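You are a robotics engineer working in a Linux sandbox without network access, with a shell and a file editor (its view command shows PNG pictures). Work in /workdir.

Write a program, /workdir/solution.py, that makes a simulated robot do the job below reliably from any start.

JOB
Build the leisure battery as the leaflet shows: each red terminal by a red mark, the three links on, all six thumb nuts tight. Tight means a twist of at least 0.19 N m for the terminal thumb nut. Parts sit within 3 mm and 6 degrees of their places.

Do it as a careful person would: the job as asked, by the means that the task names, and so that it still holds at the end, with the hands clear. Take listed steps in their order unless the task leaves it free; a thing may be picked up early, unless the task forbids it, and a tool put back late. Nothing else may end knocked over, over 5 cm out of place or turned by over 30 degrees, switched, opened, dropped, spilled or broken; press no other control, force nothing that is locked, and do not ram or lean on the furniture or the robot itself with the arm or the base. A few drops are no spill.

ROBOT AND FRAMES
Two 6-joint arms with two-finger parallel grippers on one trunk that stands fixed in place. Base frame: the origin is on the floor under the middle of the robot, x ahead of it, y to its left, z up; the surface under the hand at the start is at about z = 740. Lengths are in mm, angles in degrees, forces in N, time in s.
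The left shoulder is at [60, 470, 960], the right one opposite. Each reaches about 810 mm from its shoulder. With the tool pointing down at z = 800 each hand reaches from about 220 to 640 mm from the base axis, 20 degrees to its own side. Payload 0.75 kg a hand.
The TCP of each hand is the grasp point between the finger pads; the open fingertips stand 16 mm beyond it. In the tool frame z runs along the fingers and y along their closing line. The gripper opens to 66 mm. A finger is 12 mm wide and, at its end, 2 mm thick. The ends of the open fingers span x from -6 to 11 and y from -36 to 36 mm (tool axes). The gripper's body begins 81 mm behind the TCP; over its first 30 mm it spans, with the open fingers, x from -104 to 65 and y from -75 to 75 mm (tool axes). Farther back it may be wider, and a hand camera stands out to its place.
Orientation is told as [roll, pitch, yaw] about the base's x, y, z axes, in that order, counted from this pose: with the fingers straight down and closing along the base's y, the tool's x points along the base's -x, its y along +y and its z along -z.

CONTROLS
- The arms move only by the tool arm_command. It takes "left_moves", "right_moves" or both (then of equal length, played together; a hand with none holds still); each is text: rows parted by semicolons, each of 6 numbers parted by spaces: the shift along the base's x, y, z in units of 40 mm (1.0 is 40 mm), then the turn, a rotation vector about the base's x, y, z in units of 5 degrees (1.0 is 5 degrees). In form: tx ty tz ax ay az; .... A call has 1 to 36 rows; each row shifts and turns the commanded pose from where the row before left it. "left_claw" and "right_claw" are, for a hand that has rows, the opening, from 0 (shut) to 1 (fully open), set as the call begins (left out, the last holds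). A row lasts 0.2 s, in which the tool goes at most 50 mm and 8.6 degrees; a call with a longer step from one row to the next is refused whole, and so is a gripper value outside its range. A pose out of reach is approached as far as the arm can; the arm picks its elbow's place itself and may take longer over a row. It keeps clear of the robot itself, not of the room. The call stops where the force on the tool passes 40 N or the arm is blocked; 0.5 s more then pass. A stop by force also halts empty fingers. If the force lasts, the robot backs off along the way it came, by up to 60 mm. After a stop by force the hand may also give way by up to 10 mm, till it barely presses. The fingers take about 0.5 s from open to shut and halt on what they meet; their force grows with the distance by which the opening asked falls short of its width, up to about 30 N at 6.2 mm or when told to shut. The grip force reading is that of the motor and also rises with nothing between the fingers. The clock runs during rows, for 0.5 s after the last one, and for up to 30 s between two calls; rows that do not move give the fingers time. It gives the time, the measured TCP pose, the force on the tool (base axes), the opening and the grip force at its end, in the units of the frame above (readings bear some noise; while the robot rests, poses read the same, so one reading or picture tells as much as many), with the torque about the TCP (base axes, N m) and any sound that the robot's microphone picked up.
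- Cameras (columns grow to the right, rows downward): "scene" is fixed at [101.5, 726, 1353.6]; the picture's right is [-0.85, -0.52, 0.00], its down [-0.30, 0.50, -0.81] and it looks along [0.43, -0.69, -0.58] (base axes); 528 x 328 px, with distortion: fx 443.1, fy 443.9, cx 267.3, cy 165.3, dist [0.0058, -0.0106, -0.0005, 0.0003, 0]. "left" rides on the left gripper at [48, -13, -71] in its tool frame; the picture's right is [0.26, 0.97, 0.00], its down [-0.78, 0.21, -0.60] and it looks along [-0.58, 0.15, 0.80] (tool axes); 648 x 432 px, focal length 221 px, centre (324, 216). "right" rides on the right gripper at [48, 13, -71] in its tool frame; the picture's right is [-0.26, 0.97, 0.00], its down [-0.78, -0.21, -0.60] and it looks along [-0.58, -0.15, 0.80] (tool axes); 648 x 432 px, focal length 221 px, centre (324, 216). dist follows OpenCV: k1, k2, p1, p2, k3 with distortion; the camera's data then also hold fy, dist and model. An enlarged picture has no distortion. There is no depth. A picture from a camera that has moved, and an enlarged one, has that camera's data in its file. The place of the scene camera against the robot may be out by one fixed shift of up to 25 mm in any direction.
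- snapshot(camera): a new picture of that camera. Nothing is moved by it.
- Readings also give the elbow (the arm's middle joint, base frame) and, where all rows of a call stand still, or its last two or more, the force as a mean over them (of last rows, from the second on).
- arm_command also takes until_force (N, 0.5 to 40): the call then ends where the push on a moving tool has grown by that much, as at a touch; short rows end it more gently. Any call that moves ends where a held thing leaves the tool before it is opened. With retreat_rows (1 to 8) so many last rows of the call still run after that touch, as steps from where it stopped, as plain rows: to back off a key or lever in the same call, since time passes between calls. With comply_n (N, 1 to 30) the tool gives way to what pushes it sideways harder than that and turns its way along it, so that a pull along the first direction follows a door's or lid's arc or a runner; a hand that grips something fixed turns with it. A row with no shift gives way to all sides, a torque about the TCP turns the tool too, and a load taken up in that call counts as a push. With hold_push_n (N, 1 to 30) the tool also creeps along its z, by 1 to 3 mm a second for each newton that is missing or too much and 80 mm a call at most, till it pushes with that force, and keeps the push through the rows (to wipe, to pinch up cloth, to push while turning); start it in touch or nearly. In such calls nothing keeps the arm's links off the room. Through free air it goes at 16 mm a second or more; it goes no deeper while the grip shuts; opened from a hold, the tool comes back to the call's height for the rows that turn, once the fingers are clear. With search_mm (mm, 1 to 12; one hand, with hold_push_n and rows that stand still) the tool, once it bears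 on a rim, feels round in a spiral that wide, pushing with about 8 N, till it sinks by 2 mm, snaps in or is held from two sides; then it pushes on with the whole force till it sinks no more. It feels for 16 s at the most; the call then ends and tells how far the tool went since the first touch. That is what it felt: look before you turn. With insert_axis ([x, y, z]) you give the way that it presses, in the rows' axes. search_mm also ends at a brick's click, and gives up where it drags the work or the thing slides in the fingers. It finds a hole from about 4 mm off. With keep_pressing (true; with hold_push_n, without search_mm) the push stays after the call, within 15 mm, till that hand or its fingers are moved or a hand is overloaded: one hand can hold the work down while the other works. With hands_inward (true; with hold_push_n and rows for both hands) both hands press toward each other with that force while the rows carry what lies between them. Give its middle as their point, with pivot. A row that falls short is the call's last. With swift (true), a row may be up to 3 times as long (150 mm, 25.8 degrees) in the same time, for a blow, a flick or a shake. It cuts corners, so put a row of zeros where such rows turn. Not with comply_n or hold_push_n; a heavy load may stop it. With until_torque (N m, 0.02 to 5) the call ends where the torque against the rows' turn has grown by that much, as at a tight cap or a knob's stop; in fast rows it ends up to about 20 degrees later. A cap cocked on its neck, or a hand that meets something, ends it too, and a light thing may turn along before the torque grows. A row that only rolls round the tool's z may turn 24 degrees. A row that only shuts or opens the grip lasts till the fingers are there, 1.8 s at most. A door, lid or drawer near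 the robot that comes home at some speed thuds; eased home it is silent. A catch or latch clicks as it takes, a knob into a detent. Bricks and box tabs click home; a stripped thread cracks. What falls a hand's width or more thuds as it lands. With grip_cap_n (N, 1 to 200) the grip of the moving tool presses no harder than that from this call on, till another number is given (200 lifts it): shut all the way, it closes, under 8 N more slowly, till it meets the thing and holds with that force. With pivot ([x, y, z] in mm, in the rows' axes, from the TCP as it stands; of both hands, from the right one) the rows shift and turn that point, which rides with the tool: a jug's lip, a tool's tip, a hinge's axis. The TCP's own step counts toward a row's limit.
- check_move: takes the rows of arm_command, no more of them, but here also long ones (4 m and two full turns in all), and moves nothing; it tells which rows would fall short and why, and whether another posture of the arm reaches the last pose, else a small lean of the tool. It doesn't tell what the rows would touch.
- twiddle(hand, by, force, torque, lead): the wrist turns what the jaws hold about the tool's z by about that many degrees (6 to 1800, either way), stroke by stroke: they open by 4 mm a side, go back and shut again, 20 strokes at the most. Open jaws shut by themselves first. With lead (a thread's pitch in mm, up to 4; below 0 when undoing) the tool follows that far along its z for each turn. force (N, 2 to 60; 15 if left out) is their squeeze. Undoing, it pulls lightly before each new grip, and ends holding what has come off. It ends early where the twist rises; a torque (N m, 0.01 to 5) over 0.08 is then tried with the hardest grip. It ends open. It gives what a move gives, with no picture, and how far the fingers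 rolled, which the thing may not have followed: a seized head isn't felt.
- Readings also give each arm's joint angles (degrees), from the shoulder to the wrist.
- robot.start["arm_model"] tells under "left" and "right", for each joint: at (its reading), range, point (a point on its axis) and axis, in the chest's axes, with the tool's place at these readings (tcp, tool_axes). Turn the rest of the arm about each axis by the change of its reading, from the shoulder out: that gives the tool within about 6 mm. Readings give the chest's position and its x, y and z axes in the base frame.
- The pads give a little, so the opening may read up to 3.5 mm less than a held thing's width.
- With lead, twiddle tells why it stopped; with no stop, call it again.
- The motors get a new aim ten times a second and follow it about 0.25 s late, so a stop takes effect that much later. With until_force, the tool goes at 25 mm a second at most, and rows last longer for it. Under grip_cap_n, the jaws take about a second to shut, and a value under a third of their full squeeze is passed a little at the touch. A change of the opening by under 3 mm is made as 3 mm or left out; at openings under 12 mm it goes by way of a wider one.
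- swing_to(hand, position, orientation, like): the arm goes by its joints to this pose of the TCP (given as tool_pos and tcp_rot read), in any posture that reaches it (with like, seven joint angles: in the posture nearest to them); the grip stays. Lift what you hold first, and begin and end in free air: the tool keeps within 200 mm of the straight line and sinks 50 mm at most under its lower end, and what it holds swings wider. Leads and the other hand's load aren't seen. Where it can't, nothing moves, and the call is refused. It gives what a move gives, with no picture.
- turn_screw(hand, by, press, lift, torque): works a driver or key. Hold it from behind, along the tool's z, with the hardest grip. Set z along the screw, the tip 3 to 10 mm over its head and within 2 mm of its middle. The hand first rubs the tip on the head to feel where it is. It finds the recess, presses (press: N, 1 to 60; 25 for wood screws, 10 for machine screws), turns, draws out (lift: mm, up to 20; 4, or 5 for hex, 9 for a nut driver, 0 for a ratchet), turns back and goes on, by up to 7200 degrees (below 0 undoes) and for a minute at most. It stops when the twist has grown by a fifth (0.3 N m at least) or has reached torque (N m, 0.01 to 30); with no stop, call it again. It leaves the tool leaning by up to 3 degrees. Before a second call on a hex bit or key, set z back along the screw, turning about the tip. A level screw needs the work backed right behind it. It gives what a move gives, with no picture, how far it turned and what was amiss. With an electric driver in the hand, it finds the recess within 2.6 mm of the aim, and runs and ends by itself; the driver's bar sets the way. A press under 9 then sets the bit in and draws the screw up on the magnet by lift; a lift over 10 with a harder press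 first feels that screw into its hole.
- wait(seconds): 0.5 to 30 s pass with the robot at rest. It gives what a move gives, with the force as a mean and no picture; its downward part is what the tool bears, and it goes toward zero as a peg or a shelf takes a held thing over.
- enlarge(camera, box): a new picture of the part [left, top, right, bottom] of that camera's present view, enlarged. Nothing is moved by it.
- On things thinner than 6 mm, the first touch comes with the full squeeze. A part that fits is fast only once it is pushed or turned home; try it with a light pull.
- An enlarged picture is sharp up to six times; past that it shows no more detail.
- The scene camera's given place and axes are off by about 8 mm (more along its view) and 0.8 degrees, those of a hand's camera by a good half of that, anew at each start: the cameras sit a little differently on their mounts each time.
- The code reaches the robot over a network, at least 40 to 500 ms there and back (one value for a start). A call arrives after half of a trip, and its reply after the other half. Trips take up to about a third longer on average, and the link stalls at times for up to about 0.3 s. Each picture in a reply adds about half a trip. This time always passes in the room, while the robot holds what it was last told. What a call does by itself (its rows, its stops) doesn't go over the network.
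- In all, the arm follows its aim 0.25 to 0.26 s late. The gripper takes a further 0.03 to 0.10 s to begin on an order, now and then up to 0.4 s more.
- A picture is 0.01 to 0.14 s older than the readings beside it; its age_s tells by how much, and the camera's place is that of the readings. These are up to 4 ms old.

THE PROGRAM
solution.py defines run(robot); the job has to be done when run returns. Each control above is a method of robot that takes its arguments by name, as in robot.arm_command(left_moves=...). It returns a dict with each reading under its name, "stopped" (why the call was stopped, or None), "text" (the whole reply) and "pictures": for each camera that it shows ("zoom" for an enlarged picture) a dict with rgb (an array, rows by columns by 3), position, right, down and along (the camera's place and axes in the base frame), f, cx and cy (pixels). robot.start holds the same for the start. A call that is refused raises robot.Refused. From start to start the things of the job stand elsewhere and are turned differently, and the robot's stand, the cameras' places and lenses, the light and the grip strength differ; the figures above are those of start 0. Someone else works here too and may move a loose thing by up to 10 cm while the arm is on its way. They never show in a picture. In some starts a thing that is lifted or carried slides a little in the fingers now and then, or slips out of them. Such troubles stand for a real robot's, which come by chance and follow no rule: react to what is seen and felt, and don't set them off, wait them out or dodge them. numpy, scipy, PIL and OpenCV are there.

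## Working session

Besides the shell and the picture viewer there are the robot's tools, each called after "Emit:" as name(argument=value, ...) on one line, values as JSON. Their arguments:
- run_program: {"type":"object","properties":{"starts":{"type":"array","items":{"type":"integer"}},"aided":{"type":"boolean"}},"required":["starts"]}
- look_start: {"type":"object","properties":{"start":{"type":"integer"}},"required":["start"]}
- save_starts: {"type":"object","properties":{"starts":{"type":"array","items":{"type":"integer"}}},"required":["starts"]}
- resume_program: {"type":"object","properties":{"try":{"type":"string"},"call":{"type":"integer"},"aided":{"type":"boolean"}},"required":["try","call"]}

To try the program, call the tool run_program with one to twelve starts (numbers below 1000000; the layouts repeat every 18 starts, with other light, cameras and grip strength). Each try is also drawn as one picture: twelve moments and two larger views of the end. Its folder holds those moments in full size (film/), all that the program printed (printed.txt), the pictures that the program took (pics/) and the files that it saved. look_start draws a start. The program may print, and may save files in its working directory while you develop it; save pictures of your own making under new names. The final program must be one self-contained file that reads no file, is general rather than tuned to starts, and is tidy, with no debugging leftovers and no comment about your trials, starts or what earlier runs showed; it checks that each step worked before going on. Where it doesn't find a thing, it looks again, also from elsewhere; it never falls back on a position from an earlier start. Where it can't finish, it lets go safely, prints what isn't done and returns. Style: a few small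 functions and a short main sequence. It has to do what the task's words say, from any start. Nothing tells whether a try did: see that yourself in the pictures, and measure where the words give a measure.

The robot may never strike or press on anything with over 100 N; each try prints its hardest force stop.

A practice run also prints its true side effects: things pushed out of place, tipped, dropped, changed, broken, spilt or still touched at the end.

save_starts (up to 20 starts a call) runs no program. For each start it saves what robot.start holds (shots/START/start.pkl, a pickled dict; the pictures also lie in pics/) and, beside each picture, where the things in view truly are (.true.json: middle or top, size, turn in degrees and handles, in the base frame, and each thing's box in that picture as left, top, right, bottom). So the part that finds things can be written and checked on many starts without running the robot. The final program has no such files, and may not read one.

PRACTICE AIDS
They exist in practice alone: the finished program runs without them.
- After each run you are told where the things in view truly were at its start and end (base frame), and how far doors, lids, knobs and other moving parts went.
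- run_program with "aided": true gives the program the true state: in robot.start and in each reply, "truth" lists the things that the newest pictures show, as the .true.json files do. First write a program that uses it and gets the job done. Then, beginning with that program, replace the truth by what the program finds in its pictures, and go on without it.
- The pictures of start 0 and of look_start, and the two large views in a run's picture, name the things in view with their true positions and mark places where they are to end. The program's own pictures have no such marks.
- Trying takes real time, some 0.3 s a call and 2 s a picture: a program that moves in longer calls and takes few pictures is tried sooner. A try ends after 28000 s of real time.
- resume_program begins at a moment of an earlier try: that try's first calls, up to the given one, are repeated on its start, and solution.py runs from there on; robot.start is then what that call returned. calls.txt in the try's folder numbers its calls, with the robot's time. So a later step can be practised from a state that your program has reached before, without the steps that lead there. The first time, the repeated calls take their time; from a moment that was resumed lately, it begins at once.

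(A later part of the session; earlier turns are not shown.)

```bash
cd /workdir; cat src/a_motion.py src/b_shapes.py
```

```text
"""Builds the leisure battery: four cells into the case, three links on, six thumb nuts tight."""
from contextlib import suppress
from itertools import product

import cv2
import numpy as np
from scipy import ndimage, optimize
from scipy.spatial.transform import Rotation

TABLE = 740.0
UP = np.array([0.0, 0.0, 1.0])


class Trouble(Exception):
    """A step did not work out."""


# ---------------------------------------------------------------- geometry

def turn(vector):
    return cv2.Rodrigues(np.radians(np.asarray(vector, float)))[0]


def turn_of(rotation):
    return Rotation.from_matrix(rotation).as_rotvec(degrees=True)


def frame(position=(0, 0, 0), rotation=np.eye(3)):
    pose = np.eye(4)
    pose[:3, :3], pose[:3, 3] = rotation, position
    return pose


def shift(x=0.0, y=0.0, z=0.0):
    return frame((x, y, z))


def spin(x=0.0, y=0.0, z=0.0):
    return frame(rotation=turn((x, y, z)))


def upright(x, y, yaw=0.0, z=TABLE):
    return shift(x, y, z) @ spin(z=yaw)


def apply(pose, points):
    return np.asarray(points, float) @ pose[:3, :3].T + pose[:3, 3]


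def yaw_of(pose):
    return np.degrees(np.arctan2(pose[1, 0], pose[0, 0]))


def lean_of(pose):
    return np.degrees(np.arccos(np.clip(pose[2, 2], -1, 1)))


def turned_by(a, b, turns=360):
    """How far pose b is turned from pose a, for a thing that looks the same after that many degrees."""
    return (yaw_of(inv(a) @ b) + turns / 2) % turns - turns / 2


def apart(a, b):
    """Level distance between two poses."""
    return float(np.hypot(*(a[:2, 3] - b[:2, 3])))


inv = np.linalg.inv
DOWN = spin(y=180)


# ---------------------------------------------------------------- arms

UPPER_ARM, FOREARM, HAND = np.array([60.0, 0.0, 300.0]), 300.0, 199.7
FRICTION = np.array([0.11, 0.8, 0.38, 0.13, 0.23, 0.13])
STRETCH = 598.0
STILL = np.zeros(6)


def lead(q, slack, weight):
    """How far each joint's aim has to lie off its place: against the arm's weight, a cell's weight and friction."""
    upper, fore, hand = np.cos(np.radians([q[1] - 79, q[1] + q[2], q[1] + q[2] + q[4]]))
    own = [0, 0.9 * upper + 0.5 * fore, 0.3 * fore + 0.6 * hand, 0, 0, 0]
    load = [0, 0.78 * upper + 0.77 * fore + 0.5 * hand, 1.2 * fore + 0.8 * hand, 0, 1.5 * hand, 0]
    return FRICTION * slack * (1 + weight * np.array([0, 0.2, 0.35, 0, 0.1, 0])) - own - weight * np.array(load)


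class Arm:
    """One arm. Poses are true ones as far as known: bias holds how far the joints lie off their readings."""

    def __init__(self, robot, side):
        self.robot, self.side = robot, side
        self.sign = 1 if side == "left" else -1
        self.shoulder = np.array([60.0, 470.0 * self.sign, 960.0])
        along = np.array([-0.5772, 0.1525 * self.sign, 0.8023])
        right = np.array([0.2555 * self.sign, 0.9668, 0.0])
        self.mount = frame((48.1, -12.7 * self.sign, -70.8), np.c_[right, np.cross(along, right), along])
        self.usual_bias, self.bias, self.slack = np.zeros((3, 6))
        self.load, self.grip, self.hold, self.weight, self.calibrated = None, None, None, 0.0, False
        self.read(robot.start)

    def read(self, reply):
        rotation = Rotation.from_euler("xyz", reply[self.side + "_tcp_rot"], degrees=True).as_matrix()
        self.joints = self.solve(frame(reply[self.side + "_tool_pos"], rotation) @ DOWN)
        self.gap = reply[self.side + "_finger_gap"]
        self.squeeze, self.twist = reply[self.side + "_gripper_force"], reply[self.side + "_wrist_torque"][2]
        self.reply = reply

    def forward(self, q):
        upper = turn((0, 0, q[0])) @ turn((0, q[1], 0))
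        fore = upper @ turn((0, q[2], 0))
        hand = fore @ turn((q[3], 0, 0)) @ turn((0, q[4], 0)) @ turn((q[5], 0, 0))
        position = self.shoulder + upper @ UPPER_ARM + fore[:, 0] * FOREARM + hand[:, 0] * HAND
        return frame(position, hand @ turn((0, 90, 0)))

    def wrist(self, pose):
        return pose[:3, 3] - pose[:3, 2] * HAND - self.shoulder

    def solve(self, pose, stretch=605.9):
        w, upper = self.wrist(pose), np.linalg.norm(UPPER_ARM)
        span = min(np.linalg.norm(w), stretch)
        rise = np.arctan2(w[2], np.hypot(w[0], w[1]))
        above = np.arccos((upper ** 2 + span ** 2 - FOREARM ** 2) / (2 * upper * span))
        below = np.arccos((FOREARM ** 2 + span ** 2 - upper ** 2) / (2 * FOREARM * span))
        waist, fore = np.degrees([np.arctan2(w[1], w[0]), below - rise])
        shoulder = np.degrees(np.arctan2(UPPER_ARM[2], UPPER_ARM[0]) - rise - above)
        m = (turn((0, 0, waist)) @ turn((0, fore, 0))).T @ pose[:3, :3] @ turn((0, -90, 0))
        hand = [np.arctan2(m[1, 0], -m[2, 0]), np.arccos(np.clip(m[0, 0], -1, 1)), np.arctan2(m[0, 1], m[0, 2])]
        return np.r_[waist, shoulder, fore - shoulder, np.degrees(hand)]

    @property
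    def pose(self):
        return self.forward(self.joints + self.bias)

    @property
    def aim(self):
        return self.forward(self.joints + lead(self.joints, self.slack, self.weight))

    def path(self, first, goal, step):
        """Joint readings along the straight way to the goal, with the wrist turning the way its range allows."""
        last = self.solve(goal, STRETCH) - self.bias
        a, b = self.forward(first)[:3, 3], self.forward(last)[:3, 3]
        change = last - first
        angle = np.hypot(change[0] - change[5], change[1] + change[2] + change[4]) + abs(change[3])
        count = int(np.ceil(max(np.linalg.norm(b - a) / step, angle / 6.5, 1)))
        shares = np.arange(1, count + 1) / count
        return [self.solve(frame(a + (b - a) * s, self.forward(first + change * s)[:3, :3]), 601) for s in shares]

    def rows(self, goals, step, weight=None):
        """Rows that go straight from goal to goal, leading each joint by its sag and friction."""
        rows, before = [], self.joints
        told = self.aim
        self.weight = self.weight if weight is None else weight
        for goal in goals:
            for joints in self.path(before, goal, step):
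                self.slack = np.clip(self.slack + (joints - before) / 0.1, -1, 1)
                pose = self.forward(joints + lead(joints, self.slack, self.weight))
                row = np.r_[(pose[:3, 3] - told[:3, 3]) / 40, turn_of(pose[:3, :3] @ told[:3, :3].T) / 5]
                parts = int(np.ceil(max(np.linalg.norm(row[:3]) / 1.24, np.linalg.norm(row[3:]) / 1.7,
                                        abs(joints - before)[2] / (2.5 if self.weight else 6), 1e-9)))
                rows += [row / parts] * parts
                told, before = pose, joints
        return rows

    def play(self, rows, claw=None, **options):
        """Plays the rows and lets the hand come to rest. Tells why it was stopped, if it was."""
        if claw is not None:
            options[self.side + "_claw"] = float(np.clip(claw / 66, 0, 1))
        rows = [*rows, STILL]
        for k in range(0, len(rows), 36):
            options[self.side + "_moves"] = ";".join(" ".join("%.5f" % v for v in row) for row in rows[k:k + 36])
            self.read(self.robot.arm_command(**options))
            if self.reply["stopped"]: DBG("STOP", self.side, self.pose[:3, 3], self.reply["stopped"][:90])  #DBG
            if self.load and self.gap < self.grip.width / 2:
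                name, self.load, self.weight = self.load.shape.name, None, 0.0
                raise Trouble("the %s slipped out of the fingers" % name)
            if self.reply["stopped"]:
                return self.reply["stopped"]
        return None

    def move(self, *goals, step=35.0, weight=None, claw=None):
        return self.play(self.rows(goals, step, weight), claw)

    def roll(self, to, rate=24.0, first=(), **options):
        """Turns the wrist alone to that angle, by rate degrees a row, after the first rows."""
        angle = to - self.joints[5]
        count = int(abs(angle) // rate) + 1
        self.slack[5] = np.sign(angle)
        row = np.r_[0, 0, 0, self.aim[:3, 2] * angle / count / 5]
        return self.play([*first] + [row] * count, swift=True, **options)

    def reach(self, goal, within=1.0, point=(0, 0, 0), tries=5, **options):
        """Moves to the goal and corrects until the point (tool frame) lies within so many mm of its place."""
        for _ in range(tries):
            stopped = self.move(goal, **options)
            error = inv(goal) @ self.pose
            miss = (apply(error, point) - point) * (1, 1, 0.4)
            DBG("reach", self.side, apply(error, point) - point, turn_of(error[:3, :3]), self.joints + self.bias - self.solve(goal))  #DBG
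            if stopped or max(np.linalg.norm(miss), np.linalg.norm(turn_of(error[:3, :3])) * 0.8) < within:
                break
        return stopped

    def grasp(self, width):
        """Sets the fingers to that width in mm while the hand stands still."""
        return self.play([STILL], width)

    def span(self, pose):
        """How far the arm is stretched with the tool at that pose; infinite where its joints can't go there."""
        w, q = self.wrist(pose), self.solve(pose)
        allowed = np.hypot(w[0], w[1]) > 170 and abs(q[5] - self.bias[5]) < 167 and abs(q[3]) < 100 and 12 < q[4] < 120
        return np.linalg.norm(w) if allowed else np.inf

    def distance(self, points):
        """Level distance from the shoulder."""
        return np.linalg.norm(np.asarray(points)[..., :2] - self.shoulder[:2], axis=-1)


# ---------------------------------------------------------------- shapes of the parts

TINTS = {"light": (1 / 3, 1 / 3, 1 / 3), "red": (0.8, -1.2, 0.4), "blue": (-1, 0, 1), "green": (-0.5, 1, -0.5),
         "yellow": (0.2, 0.8, -1), "white": (0, 0, 1), "any": (0, 0, 0)}
TINTS.update({"not " + name: tuple(-v for v in weights) for name, weights in list(TINTS.items())})
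FAR, NEAR, BOTH = UP, -UP, 0 * UP
BAY_X = (-87.0, -41.0, 5.0, 51.0)
RIM, FLOOR, STUD_Y, WASHER = 45.0, 7.0, 28.0, 91.0


def line(a, b, inward, tint, count, face=BOTH):
    """Edge samples as rows: point, direction, inward normal, the face that ends there and what the inside has more of.
    An edge with a face counts only where it is part of the outline: an upper face's on the far side, and so on."""
    a, b = np.array(a, float), np.array(b, float)
    along = (b - a) / np.linalg.norm(b - a)
    return [np.r_[a + (b - a) * s, along, inward, face, TINTS[tint]] for s in (np.arange(count) + 1) / (count + 1)]


def oblong(x, y, z, size, tint, counts, face=BOTH):
    w, l = size[0] / 2, size[1] / 2
    return [row for s in (-1, 1) for row in
            line((x - w, y + s * l, z), (x + w, y + s * l, z), (0, -s, 0), tint, counts[0], face)
            + line((x + s * w, y - l, z), (x + s * w, y + l, z), (-s, 0, 0), tint, counts[1], face)]


def circle(x, y, z, radius, tint, count, face=BOTH):
    angles = np.arange(count) * 2 * np.pi / count
    return [np.r_[x + radius * c, y + radius * s, z, -s, c, 0, -c, -s, 0, face, TINTS[tint]]
            for c, s in zip(np.cos(angles), np.sin(angles))]


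def moved(edges, pose):
    edges = np.array(edges)
    return np.c_[apply(pose, edges[:, :3]), (edges[:, 3:12].reshape(-1, 3) @ pose[:3, :3].T).reshape(-1, 9), edges[:, 12:]]


def drum(radius, low, high, tint, count):
    """The outline of an upright cylinder's side and upper end."""
    side = line((radius, 0, low), (radius, 0, high), turn((0, 0, 8))[:, 0] * -1, tint, 4, turn((0, 0, -8))[:, 0])
    return np.vstack([circle(0, 0, high, radius, tint, count, FAR), *(moved(side, spin(z=a)) for a in range(0, 360, 16))])


def block(x, y, size, low, high):
    return [x - size[0] / 2, y - size[1] / 2, low], [x + size[0] / 2, y + size[1] / 2, high]


class Shape:
    """Edges to fit, blocks that fill it, and a patch to spot it by: place, tint, radius, least rough score.
    turns is the angle after which it looks the same, nudges how far round the patch it is sought, and plain the
    share of its edges that glints leave to be seen."""

    def __init__(self, name, edges, blocks=(), key=None, turns=360, nudges=1, plain=1.0):
        self.name, self.kind, self.key = name, name.split()[-1], key
        self.turns, self.nudges, self.plain = turns, nudges, plain
        self.edges, self.blocks = np.array(edges), np.array(blocks, float).reshape(-1, 2, 3)
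        self.middle = self.edges[:, :3].mean(0) * UP
        self.heavy = self.kind in ("case", "cell")


def case_shape():
    edges = oblong(0, 0, RIM, (228, 118), "blue", (18, 9), FAR) + oblong(95, 0, RIM + 3, (28, 90), "green", (4, 12))
    for bay, x in enumerate(BAY_X):
        red = STUD_SIDE[bay]
        edges += oblong(x, 0, RIM, (41.2, 91.2), "not light", (4, 8))
        edges += oblong(x, 52.5 * red, RIM, (26, 9), "red", (5, 2))
        edges += oblong(x, -52.5 * red, RIM, (26, 9), "not light", (3, 1))
    blocks = [block(0, 0, (228, 118), 0, RIM), block(95, 0, (14, 50), RIM, 49.5)]
    return Shape("case", edges, blocks, ((95, 0, RIM + 3), "green", 30, 0.025))


def cell_shape(name, cap):
    """A cell with its red terminal at +y; cap is the side (+1, -1 or 0) whose terminal is capped."""
    edges = oblong(0, 0, 78.2, (39.6, 89.7), "blue", (7, 16), FAR) + circle(0, 0, 95.1, 8.05, "light", 24, FAR)
    blocks = [block(0, 0, (39.6, 89.7), 0, 78.2), block(0, 0, (15, 15), 0, 95.1)]
    for side, tint, radius in ((1, "red", 12), (-1, "not white", 10.5)):
        y = STUD_Y * side
        edges += circle(0, y, 83.4, 14.05, tint, 26, FAR) + circle(0, y, 80.9, 14.05, tint, 26, NEAR)
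        edges += circle(0, y, 99.9, radius, tint, 20, FAR) if side == cap else circle(0, y, 84, 8.1, "white", 24)
        blocks += [block(0, y, (1.8 * radius,) * 2, 0, 99.9) if side == cap else block(0, y, (6, 6), 0, 98)]
    return Shape(name, edges, blocks, ((0, STUD_Y, 95 if cap == 1 else 83), "red", 14, 0.08))


def link_shape():
    edges = oblong(0, 0, 2.3, (65.5, 17.4), "any", (18, 5)) + oblong(0, 0, 11.3, (15.7, 17.8), "yellow", (7, 7), FAR)
    edges += oblong(0, 0, 2.8, (16, 17.8), "yellow", (0, 7))
    edges += circle(-23, 0, 2.3, -4.2, "any", 14, FAR) + circle(23, 0, 2.3, -4.2, "any", 14, FAR)
    return Shape("link", edges, [block(0, 0, (66, 18), 0, 2.3), block(0, 0, (15.7, 17.8), 0, 11.3)],
                 ((0, 0, 12), "yellow", 9, 0.06), 180)


def nut_shape():
    edges = circle(0, 0, 22, 12.55, "any", 40) + circle(0, 0, 22, 3.17, "not light", 20)
    return Shape("nut", edges, [block(0, 0, (24, 24), 0, 22)], ((0, 0, 22), "not light", 3.2, 0.085), 1)


def upturned_nut_shape():
    edges = circle(0, 0, 11, 12.6, "any", 32, FAR) + circle(0, 0, 0, 12.6, "any", 32, NEAR)
    edges += circle(0, 0, 22, 7.9, "any", 14) + circle(0, 0, 21.2, 3.6, "not light", 16)
    return Shape("upturned nut", edges, [block(0, 0, (17, 17), 0, 11), block(0, 0, (10, 10), 0, 21.2)],
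                 ((0, 0, 22), "not light", 3.2, 0.09), 1, plain=0.87)


def lying_nut_shape(name, tilt, height):
    """A nut on its side, with the middle of its head at that height and its neck towards -x."""
    shoulder = [edge for edge in circle(0, 0, -5.5, 12.5, "any", 28, NEAR) if abs(edge[1]) > 7]
    edges = np.vstack([drum(12.5, -5.5, 5.5, "any", 36), shoulder, moved(drum(7.8, 8.5, 16.5, "any", 20), spin(y=180))])
    blocks = [block(0, 0, (7, 18), 4, 22), block(-9, 0, (9, 10), 4, 14)]
    return Shape(name, moved(edges, shift(z=height) @ spin(y=tilt)), blocks, ((-3, 0, 12), "yellow", 11, 0.09), nudges=3, plain=0.95)


def lying_cell_shape():
    """A cell on its broad side, with its terminals towards +x."""
    top = (0, 0, 39.4, (77, 87.5), "blue")
    edges = oblong(*top, (12, 14), FAR) + oblong(*top, (4, 4), NEAR) + oblong(20, 0, 39.6, (24.2, 60.2), "not blue", (7, 14))
    return Shape("lying cell", edges, [block(0, 0, (77.6, 89.7), 0, 39.4), block(50, 0, (20, 80), 10, 30)],
                 ((-8, 0, 39.4), "blue", 30, 0.1), nudges=5)


def joined(parts, bare=()):
    """One shape of several, given as (shape, pose) and spotted by the last; those in bare only hide what lies behind."""
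    edges = [moved(s.edges, pose) for s, pose in parts]
    blocks = [np.sort(apply(pose, s.blocks), axis=1) for s, pose in [*parts, *bare]]
    (first, _), (last, pose) = parts[0], parts[-1]
    return Shape(first.name, np.vstack(edges), np.vstack(blocks), (apply(pose, last.key[0]), *last.key[1:3], first.key[3]))


def finger_shape(gap):
    edges = []
    for s in (1, -1):
        y = gap / 2 - 0.06
        near, outer, far = (8.5, s * y, 16), (8.5, s * (y + 1.64), 16), (-1.45, s * y, 16)
        edges += line(near, far, (0, 0.7 * s, -0.7), "not light", 6) + line(near, outer, -UP, "not light", 1)
        edges += line(outer, (13.65, s * (y + 13.22), -10), (-1, 0, 0), "not light", 14)
        edges += line(far, (-10.6, s * (y + 2.49), -10), (0, s, 0), "not light", 14)
    return Shape("fingers", edges)


STUD_SIDE = (1, -1, 1, -1)
CASE, LINK, NUT = case_shape(), link_shape(), nut_shape()
MINUS_CELL, LINK_CELL, PLUS_CELL = cell_shape("minus cell", -1), cell_shape("link cell", 0), cell_shape("plus cell", 1)
CELLS = (MINUS_CELL, LINK_CELL, PLUS_CELL)
LYING_CELL = lying_cell_shape()
UPTURNED_NUT = upturned_nut_shape()
LYING_NUT, LEANING_NUT = lying_nut_shape("lying nut", 90, 12.5), lying_nut_shape("leaning nut", 66, 13.7)
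FALLEN = (LYING_CELL, UPTURNED_NUT, LYING_NUT, LEANING_NUT)
FINGER = np.array([(9.5, -0.7, 17), (9.5, 3, 17), (-2.5, -0.7, 17), (-2.5, 3, 17), (15, 14, -10), (-12, 2, -10),
                   (23, 38, -52), (23, 5, -52), (-32, 5, -60), (-32, 45, -60)])
```

```bash
cd /workdir; cat src/c_vision.py
```

```text
# ---------------------------------------------------------------- seeing

class View:
    """A picture of a hand camera, with the joint readings at which it was taken."""

    def __init__(self, arm, picture):
        self.arm, self.joints, self.gap = arm, arm.joints, arm.gap
        self.rgb = cv2.GaussianBlur(np.asarray(picture["rgb"], np.float32) / 255, (0, 0), 0.7)
        self.f, self.centre = picture["f"], np.array([picture["cx"], picture["cy"]]) - 0.5
        self.refresh()

    def follow(self, bias):
        self.tool = self.arm.forward(self.joints + bias)
        self.camera = self.tool @ self.arm.mount
        self.to_camera = inv(self.camera)

    def refresh(self):
        """Takes in the arm's present camera mount and joint bias, and marks what the fingers leave clear."""
        self.follow(self.arm.bias)
        self.clear = np.zeros(self.rgb.shape[:2], np.uint8)
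        self.clear[3:-3, 3:-3] = 1
        for s in (1, -1):
            corners = self.pixels(apply(self.tool, (FINGER + (0, self.gap / 2, 0)) * (1, s, 1)))
            cv2.fillConvexPoly(self.clear, cv2.convexHull(np.round(corners).astype(np.int32)), 0)

    def pixels(self, points):
        p = apply(self.to_camera, points)
        return p[..., :2] / np.maximum(p[..., 2:], 1.0) * self.f + self.centre

    def sample(self, image, pixels):
        flat = np.clip(pixels, -5, 5000).reshape(-1, pixels.shape[-2], 2).astype(np.float32)
        values = cv2.remap(image, flat, None, cv2.INTER_LINEAR)
        return values.reshape(pixels.shape[:-1] + image.shape[2:])

    def hidden(self, points, things):
        """Which points lie behind the blocks of the things, given as (shape, pose)."""
        hit = np.zeros(len(points), bool)
        for shape, pose in things:
            start, eye = apply(inv(pose), points)[:, None], apply(inv(pose), self.camera[:3, 3])
            a = (shape.blocks[:, 0] + 0.05 - start) / (eye - start + 1e-9)
            b = (shape.blocks[:, 1] - 0.05 - start) / (eye - start + 1e-9)
            enter, leave = np.minimum(a, b).max(2), np.maximum(a, b).min(2)
            hit |= ((leave > np.maximum(enter, 0)) & (enter < 1)).any(1)
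        return hit

    def outlined(self, edges, poses):
        """Which of the edges are turned so that they show, for one pose or many."""
        rays = inv(poses)[..., None, :3, :] @ self.camera[:, 3] - edges[:, :3]
        far_side = (rays * edges[:, 6:9]).sum(-1) > 0.02 * np.linalg.norm(rays, axis=-1)
        return (far_side == ((rays * edges[:, 9:12]).sum(-1) > 0)) | ~edges[:, 9:12].any(1)

    def visible(self, shape, pose, others=()):
        points = apply(pose, shape.edges[:, :3])
        seen = (self.sample(self.clear, self.pixels(points)) > 0) & self.outlined(shape.edges, pose)
        return seen & ~self.hidden(points, [(shape, pose), *others]) & ((self.camera[:3, 3] - points) @ pose[:3, 2] > 0)

    def from_above(self, image, height, corner, size, grain=1.0):
        """The picture laid out on a level plane: rows run along x, columns along y."""
        plane = np.array([[0, grain, corner[0]], [grain, 0, corner[1]], [0, 0, height], [0, 0, 1]])
        lens = np.array([[self.f, 0, self.centre[0]], [0, self.f, self.centre[1]], [0, 0, 1]])
        warp = lens @ self.to_camera[:3] @ plane
        laid = cv2.warpPerspective(image, warp, size[::-1], flags=cv2.INTER_LINEAR | cv2.WARP_INVERSE_MAP)
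        rows, columns = np.ogrid[:size[0], :size[1]]
        laid[warp[2, 0] * columns + warp[2, 1] * rows + warp[2, 2] < 10] = 0
        return laid


def contrast(change, tints):
    """How strongly a colour change across each edge agrees with what the edge should show."""
    return np.where(tints.any(-1), (change * tints).sum(-1), np.linalg.norm(change, axis=-1) * 0.6)


def across(edges):
    """The direction that leads from each edge into the thing."""
    way = edges[:, 6:9] - edges[:, 9:12]
    return way / np.linalg.norm(way, axis=1, keepdims=True)


def seek_edges(view, edges, pose, reach):
    """Looks across each edge, reach mm either way. Gives found pixels, normals, offsets and strengths."""
    at, ahead, inside = (view.pixels(apply(pose, edges[:, :3] + d))
                         for d in (0, 0.1 * edges[:, 3:6], 0.1 * across(edges)))
    normal = (ahead - at)[:, ::-1] * (1, -1)
    normal /= np.linalg.norm(normal, axis=1, keepdims=True) + 1e-9
    scale = ((inside - at) * normal).sum(1) * 10
    normal *= np.sign(scale)[:, None]
    step = np.maximum(0.5, reach * abs(scale) / 5)
    ticks = np.arange(-8, 9)
    colours = view.sample(view.rgb, at[:, None] + (normal * step[:, None])[:, None] * ticks[:, None])
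    strength = contrast(colours[:, 4:] + colours[:, 3:-1] - colours[:, 1:-3] - colours[:, :-4], edges[:, None, 12:]) / 2
    best = np.argmax((strength * np.exp(-0.5 * (ticks[2:-2] / 5) ** 2))[:, 1:-1], axis=1) + 1
    a, b, c = (strength[np.arange(len(best)), best + k] for k in (-1, 0, 1))
    offset = (best - 6 + np.clip(0.5 * (a - c) / np.minimum(a - 2 * b + c, -1e-9), -1, 1)) * step
    return at + normal * offset[:, None], normal, offset / step, b


def settle(view, edges, pose, reach, prior):
    """Moves the pose so that the edges lie on those in the picture; prior gives further residuals and slopes."""
    found, normal, _, strength = seek_edges(view, edges, pose, reach)
    for _ in range(4):
        points = apply(pose, edges[:, :3])
        p = apply(view.to_camera, points)
        miss = ((view.pixels(points) - found) * normal).sum(1)
        push = np.c_[normal, -(normal * p[:, :2]).sum(1) / p[:, 2]] * view.f / p[:, 2:] @ view.to_camera[:3, :3]
        slopes = np.c_[push, np.radians(np.cross(points - pose[:3, 3], push))]
        spread = np.maximum(0.4, reach * view.f / p[:, 2] / 3)
        weight = (strength > 0.02) / (1 + (miss / spread) ** 2) / (2 * spread) ** 2
        extra, extra_slopes = prior(pose)
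        matrix = slopes.T * weight @ slopes + extra_slopes.T @ extra_slopes + 1e-3 * np.eye(6)
        change = -np.linalg.solve(matrix, slopes.T @ (weight * miss) + extra_slopes.T @ extra)
        pose = frame(pose[:3, 3] + change[:3], turn(change[3:]) @ pose[:3, :3])
    return pose


def standing(view, guess, lean=2.5, height=8.0):
    """Prior: the thing stands on the same plane as the guess, within what the arm's bias may be off."""
    wrist, axis = apply(view.tool, (0, 0, -HAND)), guess[:3, 2]

    def prior(pose):
        up, lever = pose[:3, 2], wrist - pose[:3, 3]
        tip = np.degrees(np.cross(axis, up))
        slopes = np.zeros((5, 6))
        slopes[:3, 3:] = (np.eye(3) - np.outer(axis, axis)) / lean
        slopes[3] = np.r_[-up, np.radians(np.cross(up, lever))] / height
        slopes[4, 3:] = axis / 15
        rise, yaw = up @ lever - axis @ (wrist - guess[:3, 3]), yaw_of(inv(guess) @ pose)
        return np.r_[tip / lean, rise / height, yaw / 15], slopes
    return prior


def match(view, shape, pose, others=()):
    """The share of the edges in view that the picture bears out, and how many are in view."""
    edges = shape.edges[view.visible(shape, pose, others)]
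    if len(edges) < 12:
        return 0.0, len(edges)
    _, _, offset, strength = seek_edges(view, edges, pose, 1.8)
    return min(np.mean((abs(offset) < 1.8) & (strength > 0.03)) / shape.plain, 1.0), len(edges)


def fit(view, shape, pose, prior, reaches=(4, 2.5, 1.5, 0.8), others=()):
    for reach in reaches:
        edges = shape.edges[view.visible(shape, pose, others)]
        if len(edges) < 12:
            break
        pose = settle(view, edges, pose, reach, prior)
    return pose


def rough_scores(view, edges, poses, width):
    """For many poses at once: how well the colours on both sides of the edges agree with the shape."""
    sides = [view.pixels(np.einsum("nij,kj->nki", poses[:, :3, :3], edges[:, :3] + s * width * across(edges))
                         + poses[:, None, :3, 3]) for s in (1, -1)]
    shown = view.outlined(edges, poses)
    seen = shown & (view.sample(view.clear, sides[0]) > 0) & (view.sample(view.clear, sides[1]) > 0)
    agreement = contrast(view.sample(view.rgb, sides[0]) - view.sample(view.rgb, sides[1]), edges[:, 12:])
    return (np.clip(agreement, -0.1, 0.25) * seen).sum(1) / (seen.sum(1) + 0.2 * shown.sum(1) + 1e-9)


def seeds(view, shape, middle, radius):
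    """Places near the middle where the key patch of the shape seems to be, the likeliest first."""
    (_, _, height), tint, size, least = shape.key
    grain = size / 4
    corner = np.asarray(middle) - radius - 4 * size
    cells = (int(2 * (radius + 4 * size) / grain),) * 2
    laid = view.from_above(view.rgb @ np.float32(TINTS[tint]), TABLE + height, corner, cells, grain)
    seen = view.from_above(view.clear, TABLE + height, corner, cells, grain).astype(np.float32)
    inner, outer = (cv2.GaussianBlur(laid * seen, (0, 0), s) / (cv2.GaussianBlur(seen, (0, 0), s) + 1e-3)
                    for s in (2.5, 6))
    response = (inner - outer) * seen
    peaks = np.argwhere((response == cv2.dilate(response, np.ones((9, 9)))) & (response > least * 0.4))
    places = [corner + p * grain for p in sorted(peaks, key=lambda p: -response[tuple(p)])]
    return [p for p in places if np.linalg.norm(p - middle) < radius][:30]


class Sighting:
    """A shape fitted in a view."""

    def __init__(self, view, shape, pose, others=()):
        self.view, self.shape, self.in_camera = view, shape, view.to_camera @ pose
        self.share, self.count = match(view, shape, pose, others)
        self.score = (self.share - 0.72) * self.count
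        self.sure = self.share > 0.75 and self.count > min(view.outlined(shape.edges, pose).sum() / 2, 70)

    @property
    def pose(self):
        return self.view.camera @ self.in_camera

    @property
    def footing(self):
        """Where it stands on the table, going by its bearing alone."""
        eye, top = self.view.camera[:3, 3], apply(self.pose, self.shape.middle)
        x, y, _ = eye + (top - eye) * (TABLE + self.shape.middle[2] - eye[2]) / (top[2] - eye[2])
        return upright(x, y, yaw_of(self.pose))


def spot(view, shape, middle, radius, others=(), lean=2.5):
    """The things of that shape that stand on the table near the middle, the surest first."""
    key, _, size, least = shape.key
    width, found = float(np.clip(size / 5, 1.5, 4)), []
    nudges = np.array(list(product(range(-shape.nudges, shape.nudges + 1), repeat=2)))[::2] * width * 0.8
    turned = [spin(z=yaw) @ shift(-key[0], -key[1]) for yaw in range(0, shape.turns, 5)]
    tries = np.vstack([shift(*nudge) @ turned for nudge in nudges])
    for seed in seeds(view, shape, middle, radius + np.hypot(*key[:2])):
        poses = upright(*seed) @ tries
        scores = rough_scores(view, shape.edges[::3], poses, width)
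        if scores.max() > least:
            guess = poses[np.argmax(scores)]
            reaches = np.array([2.5, 1.6, 1, 0.6, 0.4]) * width
            found.append(Sighting(view, shape, fit(view, shape, guess, standing(view, guess, lean), reaches, others), others))
    return sorted((s for s in found if s.sure), key=lambda s: -s.score)


def track(view, shape, guess, others=(), lean=2.5, height=8.0):
    """Fits the shape where it should be; if it is not quite there, from a ring of places around that."""
    prior, wide, found = standing(view, guess, lean, height), min(np.ptp(shape.edges[:, 0]) / 8, 8.0), []
    for x, y, reach in [(0, 0, 2.5), *product((0, wide, -wide), (0, wide, -wide), [wide])]:
        pose = fit(view, shape, shift(x, y) @ guess, prior, (reach, 0.6 * reach, 2, 1.2, 0.7), others)
        found.append(Sighting(view, shape, pose, others))
        if found[-1].share > 0.88:
            break
    return max(found, key=lambda s: (s.share - 0.5) * s.count)


def calibrate(arm, views):
    """Finds where the camera sits on the hand from the outline of the fingertips in pictures of one framing."""
    view = views[0]
    kept, view.rgb = view.rgb, np.max([v.rgb for v in views], axis=0)
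    view.clear[:] = 1
    edges, start = finger_shape(view.gap).edges, view.tool
    offsets = np.mgrid[-13:14:1.3, -10:11:1.3, -18:19:2.5].reshape(3, -1).T
    poses = np.array([view.camera @ frame(d) @ inv(arm.mount) for d in offsets])
    pose = poses[np.argmax(rough_scores(view, edges, poses, 0.9))]

    def prior(guess):
        return turn_of(guess[:3, :3] @ start[:3, :3].T) / 0.4, np.c_[np.zeros((3, 3)), np.eye(3) / 0.4]
    for reach in (1.5, 1.0, 0.6, 0.4):
        pose = settle(view, edges, pose, reach, prior)
    if np.mean(abs(seek_edges(view, edges, pose, 0.5)[2]) < 2) < 0.8:
        raise Trouble("the %s camera does not see its fingertips" % arm.side)
    arm.mount, arm.calibrated, view.rgb = inv(pose) @ view.camera, True, kept


def look(arm, points=None):
    """Takes a picture with the arm's camera, enlarged to frame the points if any are given."""
    if points is None:
        return View(arm, arm.robot.snapshot(camera=arm.side)["pictures"][arm.side])
    p = apply(inv(arm.pose @ arm.mount), points)
    pixels = np.clip(p[:, :2] / np.maximum(p[:, 2:], 1) * 221 + (324, 216), 0, (648, 432))
    low, high = pixels.min(0), pixels.max(0)
    half = np.array([3, 2]) * int(np.clip(np.ceil(max((high - low) / (6, 4))), 27, 108))
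    middle = np.clip(np.round((low + high) / 2), half, (648, 432) - half).astype(int)
    box = [int(v) for v in (*(middle - half), *(middle + half))]
    return View(arm, arm.robot.enlarge(camera=arm.side, box=box)["pictures"]["zoom"])


def group(sightings, radius):
    """Sorts sightings into those of one and the same thing, the surest first, one to a view."""
    groups = []
    for s in sorted(sightings, key=lambda s: -s.score):
        at = s.footing
        near = [g for g in groups if g[0][0].shape.kind == s.shape.kind
                and (apart(g[0][1], at) < radius or s.shape.kind == "case")]
        if not near:
            groups.append([(s, at)])
            continue
        nearest = min(near, key=lambda g: apart(g[0][1], at))
        if all(other.view is not s.view for other, _ in nearest):
            nearest.append((s, at))
    return [[s for s, _ in g] for g in groups]


def tune(arms, views, groups):
    """Finds the joint biases with which the things stand level on the table, and in one place from all views."""
    def misses(biases):
        for arm, bias in zip(arms, biases.reshape(-1, 6)):
            arm.bias = arm.usual_bias = bias
        for view in views:
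            view.follow(view.arm.bias)
        out = [biases / np.tile([1, 1, 1.5, 2.5, 2.5, 3], len(arms))]
        for sightings in groups:
            places = np.array([s.footing[:2, 3] for s in sightings])
            out.append((places - places.mean(0)).ravel() / 2.5)
            for s in sightings:
                pose, grain = s.pose, s.in_camera[2, 3] / s.view.f
                doubt = grain * {"case": 1, "cell": 3}.get(s.shape.kind, 12)
                out.append(np.r_[np.degrees(pose[:2, 2]) / (0.4 * doubt), (pose[2, 3] - TABLE) / (2 * doubt)])
        return np.concatenate(out)
    misses(optimize.least_squares(misses, np.concatenate([a.bias for a in arms]), loss="cauchy", max_nfev=15).x)


def level(sighting, height=TABLE):
    """Corrects the arm's joint bias so that the thing seen stands upright at that height."""
    view, doubt = sighting.view, np.diag([0, 0.4, 0.6, 1, 1, 0])

    def miss(bias):
        view.follow(bias)
        return np.r_[sighting.pose[:2, 2] * 500, sighting.pose[2, 3] - height]
    bias = view.arm.usual_bias
    slopes = np.array([miss(bias + row * 0.1) - miss(bias) for row in doubt]).T * 10
    view.arm.bias = bias - doubt @ np.linalg.pinv(slopes) @ miss(bias)
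    view.follow(view.arm.bias)
```

```bash
cd /workdir; cat src/d_bench.py src/e_hands.py
```

```text
# ---------------------------------------------------------------- what is on the table

GRID, CORNER, CELLS_ACROSS = 4.0, np.array([60.0, -720.0]), (200, 380)
PLATE_EDGE, PLATE_HEIGHT = 178.0, 91.0
WANTED = {"cell": 4, "minus cell": 1, "link cell": 2, "plus cell": 1, "link": 3, "nut": 6}
LOOKOUTS = (((250, 370, 1060, 0, 3), (250, 130, 1060, 0, 3), (410, 130, 1040, 0, -8), (470, 350, 1060, 0, -8)),
            ((330, 480, 1040, 0, 0), (300, 250, 1000, 150, 0), (260, 60, 1000, 0, 8), (400, 70, 1000, -35, -10),
             (480, 220, 1000, -30, -10), (540, 420, 1020, 0, -10)))


class Thing:
    """A thing of the job; home is where it was last taken from, seat its pose in the case once it is there."""

    def __init__(self, shape, pose):
        self.shape, self.pose, self.home, self.seat = shape, pose, pose, None

    def corners(self, margin=0.0):
        low, high = self.shape.blocks[:, 0].min(0) - margin, self.shape.blocks[:, 1].max(0) + margin
        return apply(self.pose, list(product(*zip(low, high))))


def grid_index(points):
    index = np.round((np.asarray(points)[..., :2] - CORNER) / GRID).astype(int)
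    return tuple(np.moveaxis(np.clip(index, 0, np.array(CELLS_ACROSS) - 1), -1, 0))


def fill(image, corners, value):
    return cv2.fillConvexPoly(image, cv2.convexHull(np.round(corners).astype(np.int32)), value)


def covered(points):
    """The part of the map that lies within the outline round the points."""
    return fill(np.zeros(CELLS_ACROSS, np.uint8), (points[:, 1::-1] - CORNER[::-1]) / GRID, 1) > 0


def wood(view):
    """Where the picture shows the table's wood, and where it is too bright to tell."""
    red, green, blue = np.moveaxis(view.rgb, -1, 0) + 1e-3
    warm = (red > 0.3) & (green > 0.66 * red) & (green < 1.03 * red) & (blue > 0.3 * red)
    usual = np.median(np.append((blue / red)[warm & (blue < 0.72 * red)], 0.6))
    woody = warm & (blue < min(1.3 * usual, 0.84) * red)
    return woody, ~woody & (red > 0.95) & (green > 0.95) & (blue < 0.95)


class Bench:
    """The arms, the things of the job, where the table is bare, and the part of it that is safe to use."""

    def __init__(self, robot):
        self.arms = self.left, self.right = Arm(robot, "left"), Arm(robot, "right")
        self.things, self.case, self.surveys, self.refuted = [], None, 0, []
        self.bare, self.once_bare, self.usable = np.zeros((3, *CELLS_ACROSS), bool)

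    def loose(self):
        return [t for t in self.things if t.seat is None and t.shape not in FALLEN]

    def seated(self):
        return [t for t in self.things if t.seat is not None]

    def battery(self, without=None):
        """The case with all that sits in it, as one shape."""
        parts = [(t.shape, t.seat) for t in self.seated() if t is not without]
        return joined([(CASE, np.eye(4))] + [p for p in parts if p[0].heavy], [p for p in parts if not p[0].heavy])

    def note(self, thing, pose):
        thing.pose = pose
        for part in self.seated():
            part.pose = self.case.pose @ part.seat

    def park(self, arm, claw=None):
        if arm.pose[2, 3] < 950:
            arm.move(shift(z=960 - arm.pose[2, 3]) @ arm.pose, step=45)
        arm.move(upright(300, 420 * arm.sign, 0, 1070) @ DOWN, step=45, claw=claw)

    def look_round(self, arm, lookouts):
        """Takes a wide and an enlarged picture from each lookout, which lie a little elsewhere at each survey."""
        wide, near = [], []
        aside = shift(15 * np.sin(2 * self.surveys), 25 * np.sin(3.9 * self.surveys))
        for x, y, z, yaw, pitch in lookouts:
            arm.move(aside @ upright(x, y * arm.sign, yaw * arm.sign, z) @ spin(y=pitch) @ DOWN, step=45)
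            wide.append(look(arm))
            near.append(look(arm, apply(arm.pose @ arm.mount, [(-160, -215, 221), (160, 0, 221)])))
        self.park(arm)
        if not arm.calibrated:
            calibrate(arm, wide)
        for view in wide + near:
            view.refresh()
        return wide + near

    def survey(self):
        """Looks the table over with both hands, from further places if something is missing."""
        views, sightings, seated = [], [], [t.shape.kind for t in self.seated()]
        shapes = [s for s in (*CELLS, LINK, NUT, *(FALLEN if self.case else ())) if seated.count(s.kind) < WANTED[s.kind]]
        shapes.append(self.battery())
        for arm in self.arms:
            arm.bias = arm.usual_bias
            self.park(arm, 66)
        for lookouts in LOOKOUTS:
            for view in self.look_round(self.left, lookouts) + self.look_round(self.right, lookouts):
                views.append(view)
                sightings += [s for shape in shapes for s in spot(view, shape, (420, view.camera[1, 3]), 380)]
            for radius in () if self.case else (45, 25, 15):
                tune(self.arms, views, group(sightings, radius))
            things = self.identify(group(sightings, 15))
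            if len(things) > WANTED["cell"] + WANTED["link"] + WANTED["nut"]:
                break
        self.surveys += 1
        if not things:
            raise Trouble("the case is not to be seen")
        self.things, self.case = things, things[0]
        self.note(self.case, self.case.pose)
        self.map_table(views)
        DBG("survey", self.surveys, len(views), *["%s %.0f %.0f %.0f;" % (t.shape.name, *t.pose[:2, 3], yaw_of(t.pose)) for t in self.things if t.seat is None], self.left.bias, self.right.bias, bench=self)  #DBG

    def support(self, sighting, group):
        """How well the sightings of a thing agree with this one; less where a close look has refuted it."""
        shape, pose = sighting.shape, sighting.footing
        votes = sum(s.score for s in group if s.shape is shape and abs(turned_by(pose, s.pose, shape.turns)) < 20)
        return votes / 3 ** sum(s is shape and apart(p, pose) < 15 for s, p in self.refuted)

    def identify(self, groups):
        """The case, what is known to sit in it, and the things that stand or lie outside it."""
        found = [max(((self.support(s, g), s.score, s) for s in g), key=lambda f: f[:2]) for g in groups]
        found = [f[2] for f in sorted(found, key=lambda f: (f[2].shape.kind == "case", f[0]), reverse=True)]
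        if not found or found[0].shape.kind != "case":
            return []
        things = [Thing(CASE, found[0].footing), *self.seated()]
        taken, solid = covered(things[0].corners()), [(self.battery(), things[0].pose)]
        for best in found[1:]:
            shape, place = best.shape, grid_index(best.footing[:2, 3])
            kin = [t.shape for t in things if t.shape.kind == shape.kind]
            wanted = len(kin) < WANTED[shape.kind] and kin.count(shape) < WANTED.get(shape.name, 6)
            likely = best.share > 0.8 and abs(best.pose[2, 3] - TABLE) < 30 and not taken[place]
            if shape in FALLEN:
                likely &= self.once_bare[place] and not best.view.hidden(apply(best.footing, [shape.middle]), solid)[0]
            if wanted and likely:
                things.append(Thing(shape, best.footing))
                solid.append((shape, best.footing))
        return things

    def map_table(self, views):
        """Bare is the wood that joins up with the places of the things; usable is what of it lies among them."""
        seen, bare = np.zeros((2, *CELLS_ACROSS), np.float32)
        for view in views:
            woody, glaring = wood(view)
            clear = view.clear * ~glaring
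            for thing in self.things:
                fill(clear, view.pixels(thing.corners(5)), 0)
            seen += view.from_above(clear, TABLE, CORNER, CELLS_ACROSS, GRID)
            bare += view.from_above(clear * woody, TABLE, CORNER, CELLS_ACROSS, GRID)
        distance, nearest = ndimage.distance_transform_edt(seen == 0, return_indices=True)
        places = np.any([covered(t.corners(12)) for t in self.things], axis=0)
        bare = ndimage.binary_closing((bare > 0.55 * seen)[tuple(nearest)] & (distance < 45 / GRID) | places)
        corners = np.vstack([t.corners() for t in self.things])
        among = self.usable | covered(np.array(list(product(*zip(corners.min(0) - 30, corners.max(0) + 30)))))
        bare |= among & ndimage.binary_closing(bare, iterations=4)
        self.bare = ndimage.binary_propagation(places, mask=ndimage.binary_opening(bare, iterations=3) | places)
        self.usable, self.once_bare = among & self.bare, self.once_bare | self.bare

    def terrain(self, without=(), margin=5.0):
        """How high things stand over the table, and which thing that is (-1: none of the job).
        What is not bare table may rise as steeply as the leaflet; the robot's plate and shoulders border it."""
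        inside = ndimage.distance_transform_edt(~self.bare) * GRID
        heights, owners = np.where(self.bare, -20, np.minimum(20 + 1.75 * inside, 270)), np.full(CELLS_ACROSS, -1)
        heights[:int((PLATE_EDGE - CORNER[0]) / GRID) + 1] = PLATE_HEIGHT
        for arm in self.arms:
            heights[covered(arm.shoulder + np.array(circle(0, 0, 0, 92, "any", 12))[:, :3])] = 240
        for number, thing in enumerate(self.things):
            top = thing.corners()[:, 2].max() - TABLE
            place = covered(thing.corners(margin)) & (heights < top) & (thing not in without)
            heights[place], owners[place] = top, number
        return heights, owners


# ---------------------------------------------------------------- taking and carrying

TILTS = (0, 15, 25, 35)
CARRY_REACH = 520.0


def hand_points(gap):
    """Points on the outside of the fingers, the gripper's body and the camera, in the tool frame."""
    fingers = [(x, s * (gap / 2 + y), z) for z, xs, thick in
               ((16, (-6, 11), 3), (-10, (-11, 14), 14), (-40, (-22, 0, 21), 32), (-70, (-32, 0, 24), 45))
               for x in xs for y in (0, thick) for s in (1, -1)]
    body = product(np.linspace(-104, 65, 10), np.linspace(-75, 75, 9), (-81, -115))
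    return np.array([*fingers, *body, *product((35, 62), (-28, 0, 28), [-63])])


def depths(heights, points):
    """How deep the points lie in what stands on the table (below zero: by how much they clear it)."""
    return heights[grid_index(points)] + TABLE - points[..., 2]


class Grip:
    """A way to hold a thing. pose is the tool's in the thing's frame: the fingertips at the height tips, the pads
    over the place at; clear is how far the hand has to rise for the fingertips to be over the thing's top;
    landing is how the thing is turned as it is put down."""

    def __init__(self, yaw, tilt, tips, width, opening, clear, at=(0, 0), reach=np.inf):
        pose = spin(z=yaw) @ spin(y=-tilt) @ DOWN
        lowest = apply(pose, [(-3, 0, 16), (9, 0, 16)])[:, 2].min()
        self.pose = frame(np.r_[at - apply(pose, (2.5, 0, 11))[:2], tips - lowest], pose[:3, :3])
        self.width, self.opening, self.clear, self.reach, self.landing = width, opening, clear, reach, np.eye(4)
        self.hand, self.awkward = apply(self.pose, hand_points(opening)), abs(tilt) + 0.15 * np.hypot(*at)

    def cost(self, arm, pose, heights):
        """How awkward the grip is for that arm on a thing at that pose; infinite where it can't be had."""
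        if arm.distance(pose[:3, 3]) > self.reach:
            return np.inf
        tool = pose @ self.pose
        span = max(arm.span(tool), arm.span(shift(z=self.clear + 10) @ tool))
        depth = depths(heights, apply(pose, self.hand)).max() if span < 590 else np.inf
        if depth > 8:
            return np.inf
        return self.awkward + 8 * max(depth + 6, 0) + max(span - 560, 0) + abs(arm.solve(tool)[5]) / 30


def turning_grip(shape, yaw, tips, first, last):
    """A grip on a fallen nut that turns it as the hand goes from the first tilt to the last."""
    grip = Grip(yaw, first, tips, 25, 42, 24)
    pose = spin(z=yaw) @ shift(z=12) @ spin(y=first - last) @ shift(z=-12) @ spin(z=-yaw)
    grip.landing, grip.awkward = shift(z=-apply(pose, shape.edges[:, :3])[:, 2].min()) @ pose, 0
    return grip


FITTING_GRIPS = {
    "cell": [Grip(yaw, 0, 84.5, 16, 34, 18, reach=CARRY_REACH) for yaw in (90, -90)],
    "link": [Grip(yaw, 0, 2.5, 18, 36, 11) for yaw in (0, 180)],
    "nut": [Grip(yaw, 0, 13.5, 25, 40, 9) for yaw in range(0, 360, 30)]}
MOVING_GRIPS = {
    "case": [Grip(yaw, tilt, 28, 4.8, 32, 20, (x, y))
             for yaw, tilt, x, y in product((90, -90), TILTS, (-64, -18, 28), (-20, 0, 20))]
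    + [Grip(yaw, tilt, 28, 13.5, 40, 20, (x, y)) for yaw, tilt, x, y in product((0, 180), TILTS[:3], BAY_X, (-52, 52))],
    "cell": [Grip(yaw, tilt, 45, 40, 66, 57, (0, y)) for yaw, tilt, y in product((90, -90), TILTS, (-25, 0, 25))],
    "lying cell": [Grip(yaw, tilt, 41, 0, 40, 5) for yaw, tilt in product(range(0, 360, 90), TILTS[:2])],
    "link": [Grip(yaw, tilt, 2, 18, 38, 12) for yaw, tilt in product((0, 180), TILTS)]
    + [Grip(yaw, tilt, 4, 16, 36, 10) for yaw, tilt in product((90, -90), TILTS)],
    "nut": [Grip(yaw, tilt, 9, 25, 44, 14) for yaw, tilt in product(range(0, 360, 30), TILTS)],
    "upturned nut": [Grip(yaw, tilt, 2, 25, 44, 22) for yaw, tilt in product(range(0, 360, 30), TILTS)]}
MOVING_GRIPS["lying nut"] = MOVING_GRIPS["leaning nut"] = [
    Grip(yaw, tilt, 4, 25, 44, 22) for yaw, tilt in product((0, 180), (-20, *TILTS))]
TURNING_GRIPS = {
    UPTURNED_NUT: [turning_grip(UPTURNED_NUT, yaw, 1.5, *tilts) for yaw in range(0, 360, 30) for tilts in ((-34, 44), (44, -34))],
    LYING_NUT: [turning_grip(LYING_NUT, 0, 3, -35, 46), turning_grip(LYING_NUT, 180, 3, 46, -35)],
    LEANING_NUT: [turning_grip(LEANING_NUT, 0, 4, -28, 38), turning_grip(LEANING_NUT, 180, 4, 38, -28)]}
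POST = np.array([53.0, 0.0, 19.8])
POST_GRIPS = [Grip(yaw, 0, 15, 16, 21, 27, POST[:2], CARRY_REACH + 20) for yaw in (0, 180)]


def travel(bench, arm, goal, claw=None):
    """Takes the hand to the goal over the top of whatever is in the way, with the other hand out of the way."""
    other = bench.right if arm is bench.left else bench.left
    if min(apart(other.pose, goal), apart(other.pose, arm.pose)) < 340 and other.pose[1, 3] * other.sign < 400:
        bench.park(other)
    points, start = hand_points(max(arm.gap, claw or 0)), arm.pose
    if arm.load:
        points = np.vstack([points, apply(arm.hold, outline(arm.load.shape))])
    heights = bench.terrain([arm.load], 16)[0]
    way = [arm.forward(q + arm.bias) for q in arm.path(arm.joints, goal, 12)]
    top = max(pose[2, 3] + depths(heights, apply(pose, points)).max() for pose in way) + 20
    top = min(max(top, goal[2, 3], min(start[2, 3], goal[2, 3] + 60)), 1060)
    over = [shift(z=max(top - start[2, 3], 0)) @ start, shift(z=top - goal[2, 3]) @ goal]
    if arm.move(*over, claw=claw) or arm.reach(goal, 4, tries=2):
        raise Trouble("the %s arm was stopped on its way" % arm.side)


def outline(shape):
    """Points round the foot of the shape, about 10 mm apart."""
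    corners = Thing(shape, np.eye(4)).corners()[[0, 2, 6, 4]]
    return np.vstack([np.linspace(a, b, int(np.linalg.norm(b - a) / 10) + 2)
                      for a, b in zip(corners, np.roll(corners, 1, 0))])


def locate(bench, arm, thing):
    """Finds the thing in a close picture and levels the arm's bias on it."""
    view = look(arm, thing.corners(22))
    others = [(t.shape, t.pose) for t in bench.things if t is not thing]
    best = track(view, thing.shape, thing.pose, others, 1.5)
    if best.share < 0.8:
        best = (spot(view, thing.shape, thing.pose[:2, 3], 25, others) or [best])[0]
    DBG("locate", best.shape.name, best.share, best.count, (best.pose - thing.pose)[:3, 3], np.degrees(best.pose[:2, 2]), view=view, items=[(best.shape, best.pose)])  #DBG
    turned = turned_by(thing.pose, best.pose, thing.shape.turns)
    rival = max(match(view, shape, best.pose, others)[0] for shape in CELLS) if thing.shape in CELLS else 0
    if best.share < max(0.75, rival - 0.03) or best.count < 18 or abs(turned) > 25:
        bench.refuted.append((thing.shape, thing.pose))
        raise Trouble("the %s is not where it was" % thing.shape.name)
    level(best)
    bench.note(thing, upright(*best.footing[:2, 3], yaw_of(thing.pose) + turned))


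def approach(bench, arm, thing, grip):
    """Brings the open fingers to their place on the thing, aiming by two close pictures. Tells if they got there."""
    travel(bench, arm, shift(z=grip.clear + 25) @ thing.pose @ grip.pose, claw=grip.opening + 16)
    locate(bench, arm, thing)
    arm.reach(shift(z=grip.clear + 5) @ thing.pose @ grip.pose, 2, tries=2, claw=grip.opening)
    locate(bench, arm, thing)
    goal = thing.pose @ grip.pose
    stopped = arm.reach(goal, 1.2, (0, 0, 12), tries=4, step=10)
    if "robot's body" in arm.reply["text"]:
        stopped = arm.grasp(grip.width + 6) or arm.reach(shift(x=2) @ goal, 1.2, (0, 0, 12), tries=3, step=4)
    return not stopped and abs((inv(goal) @ arm.pose)[2, 3]) < 5


def take(bench, arm, thing, grip):
    """Closes the fingers on the thing."""
    stopped = not approach(bench, arm, thing, grip) or arm.grasp(0)
    DBG("grasp", thing.shape.name, arm.gap, arm.squeeze, (inv(thing.pose @ grip.pose) @ arm.pose)[:3, 3])  #DBG
    if stopped or not -4 < arm.gap - grip.width < 3:
        grip.awkward += 10
        raise Trouble("the fingers missed the %s" % thing.shape.name)
    arm.load, arm.grip, arm.hold, thing.home = thing, grip, inv(arm.pose) @ thing.pose, thing.pose


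def pick(bench, arm, thing, grip):
    take(bench, arm, thing, grip)
    arm.move(shift(z=20) @ arm.pose, step=10, weight=float(thing.shape.heavy))


def let_go(arm):
    """Opens the fingers and lifts them clear of what they held."""
    arm.load, arm.weight = None, 0.0
    arm.grasp(arm.grip.opening)
    arm.move(shift(z=arm.grip.clear + 20) @ arm.pose, step=15)


def in_hand(view, arm, others=()):
    """Fits the held thing, which may have slid along the fingers."""
    found = []
    for slide in (0, -6, 5, -12):
        found.append(track(view, arm.load.shape, view.tool @ shift(z=slide) @ arm.hold, others, lean=4, height=4))
        if found[-1].share > 0.8:
            break
    return max(found, key=lambda s: s.share)


def put(bench, arm, pose):
    """Stands the held thing on the table at that pose."""
    thing = arm.load
    travel(bench, arm, shift(z=20) @ pose @ inv(arm.hold))
    view = look(arm, apply(arm.pose @ arm.hold, 1.5 * outline(thing.shape) + thing.shape.middle))
    held = in_hand(view, arm)
    DBG("put", held.share, held.count, (inv(arm.hold) @ inv(view.tool) @ held.pose)[:3, 3], lean_of(held.pose), view=view, items=[(held.shape, held.pose)])  #DBG
    if held.sure:
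        arm.hold = inv(view.tool) @ held.pose
    arm.move(shift(z=5) @ pose @ inv(arm.hold), step=8)
    arm.move(shift(z=-4) @ pose @ inv(arm.hold), step=4, weight=0.0)
    bench.note(thing, pose)
    let_go(arm)


def shove(bench, arm, thing, grip, way):
    """Slides a thing that is too wide for the fingers by pressing on its top."""
    approach(bench, arm, thing, grip)
    beyond = way * (1 + 10 / np.linalg.norm(way))
    arm.play([STILL] * 3 + arm.rows([shift(*beyond) @ arm.pose], 4), hold_push_n=12)
    arm.move(shift(z=30) @ arm.pose)


def drag(bench, arm, thing, grip, way):
    """Slides the thing over the table by that way."""
    goal = shift(*way) @ thing.pose
    take(bench, arm, thing, grip)
    for _ in range(4):
        arm.move(goal @ inv(arm.hold), step=8)
        DBG("drag", (arm.pose @ arm.hold - goal)[:3, 3], arm.gap, np.array(arm.reply[arm.side + "_contact_force"]))  #DBG
        if apart(arm.pose @ arm.hold, goal) < 8:
            break
    reached = arm.pose @ arm.hold
    bench.note(thing, upright(*reached[:2, 3], yaw_of(reached)))
    let_go(arm)
    locate(bench, arm, thing)
```

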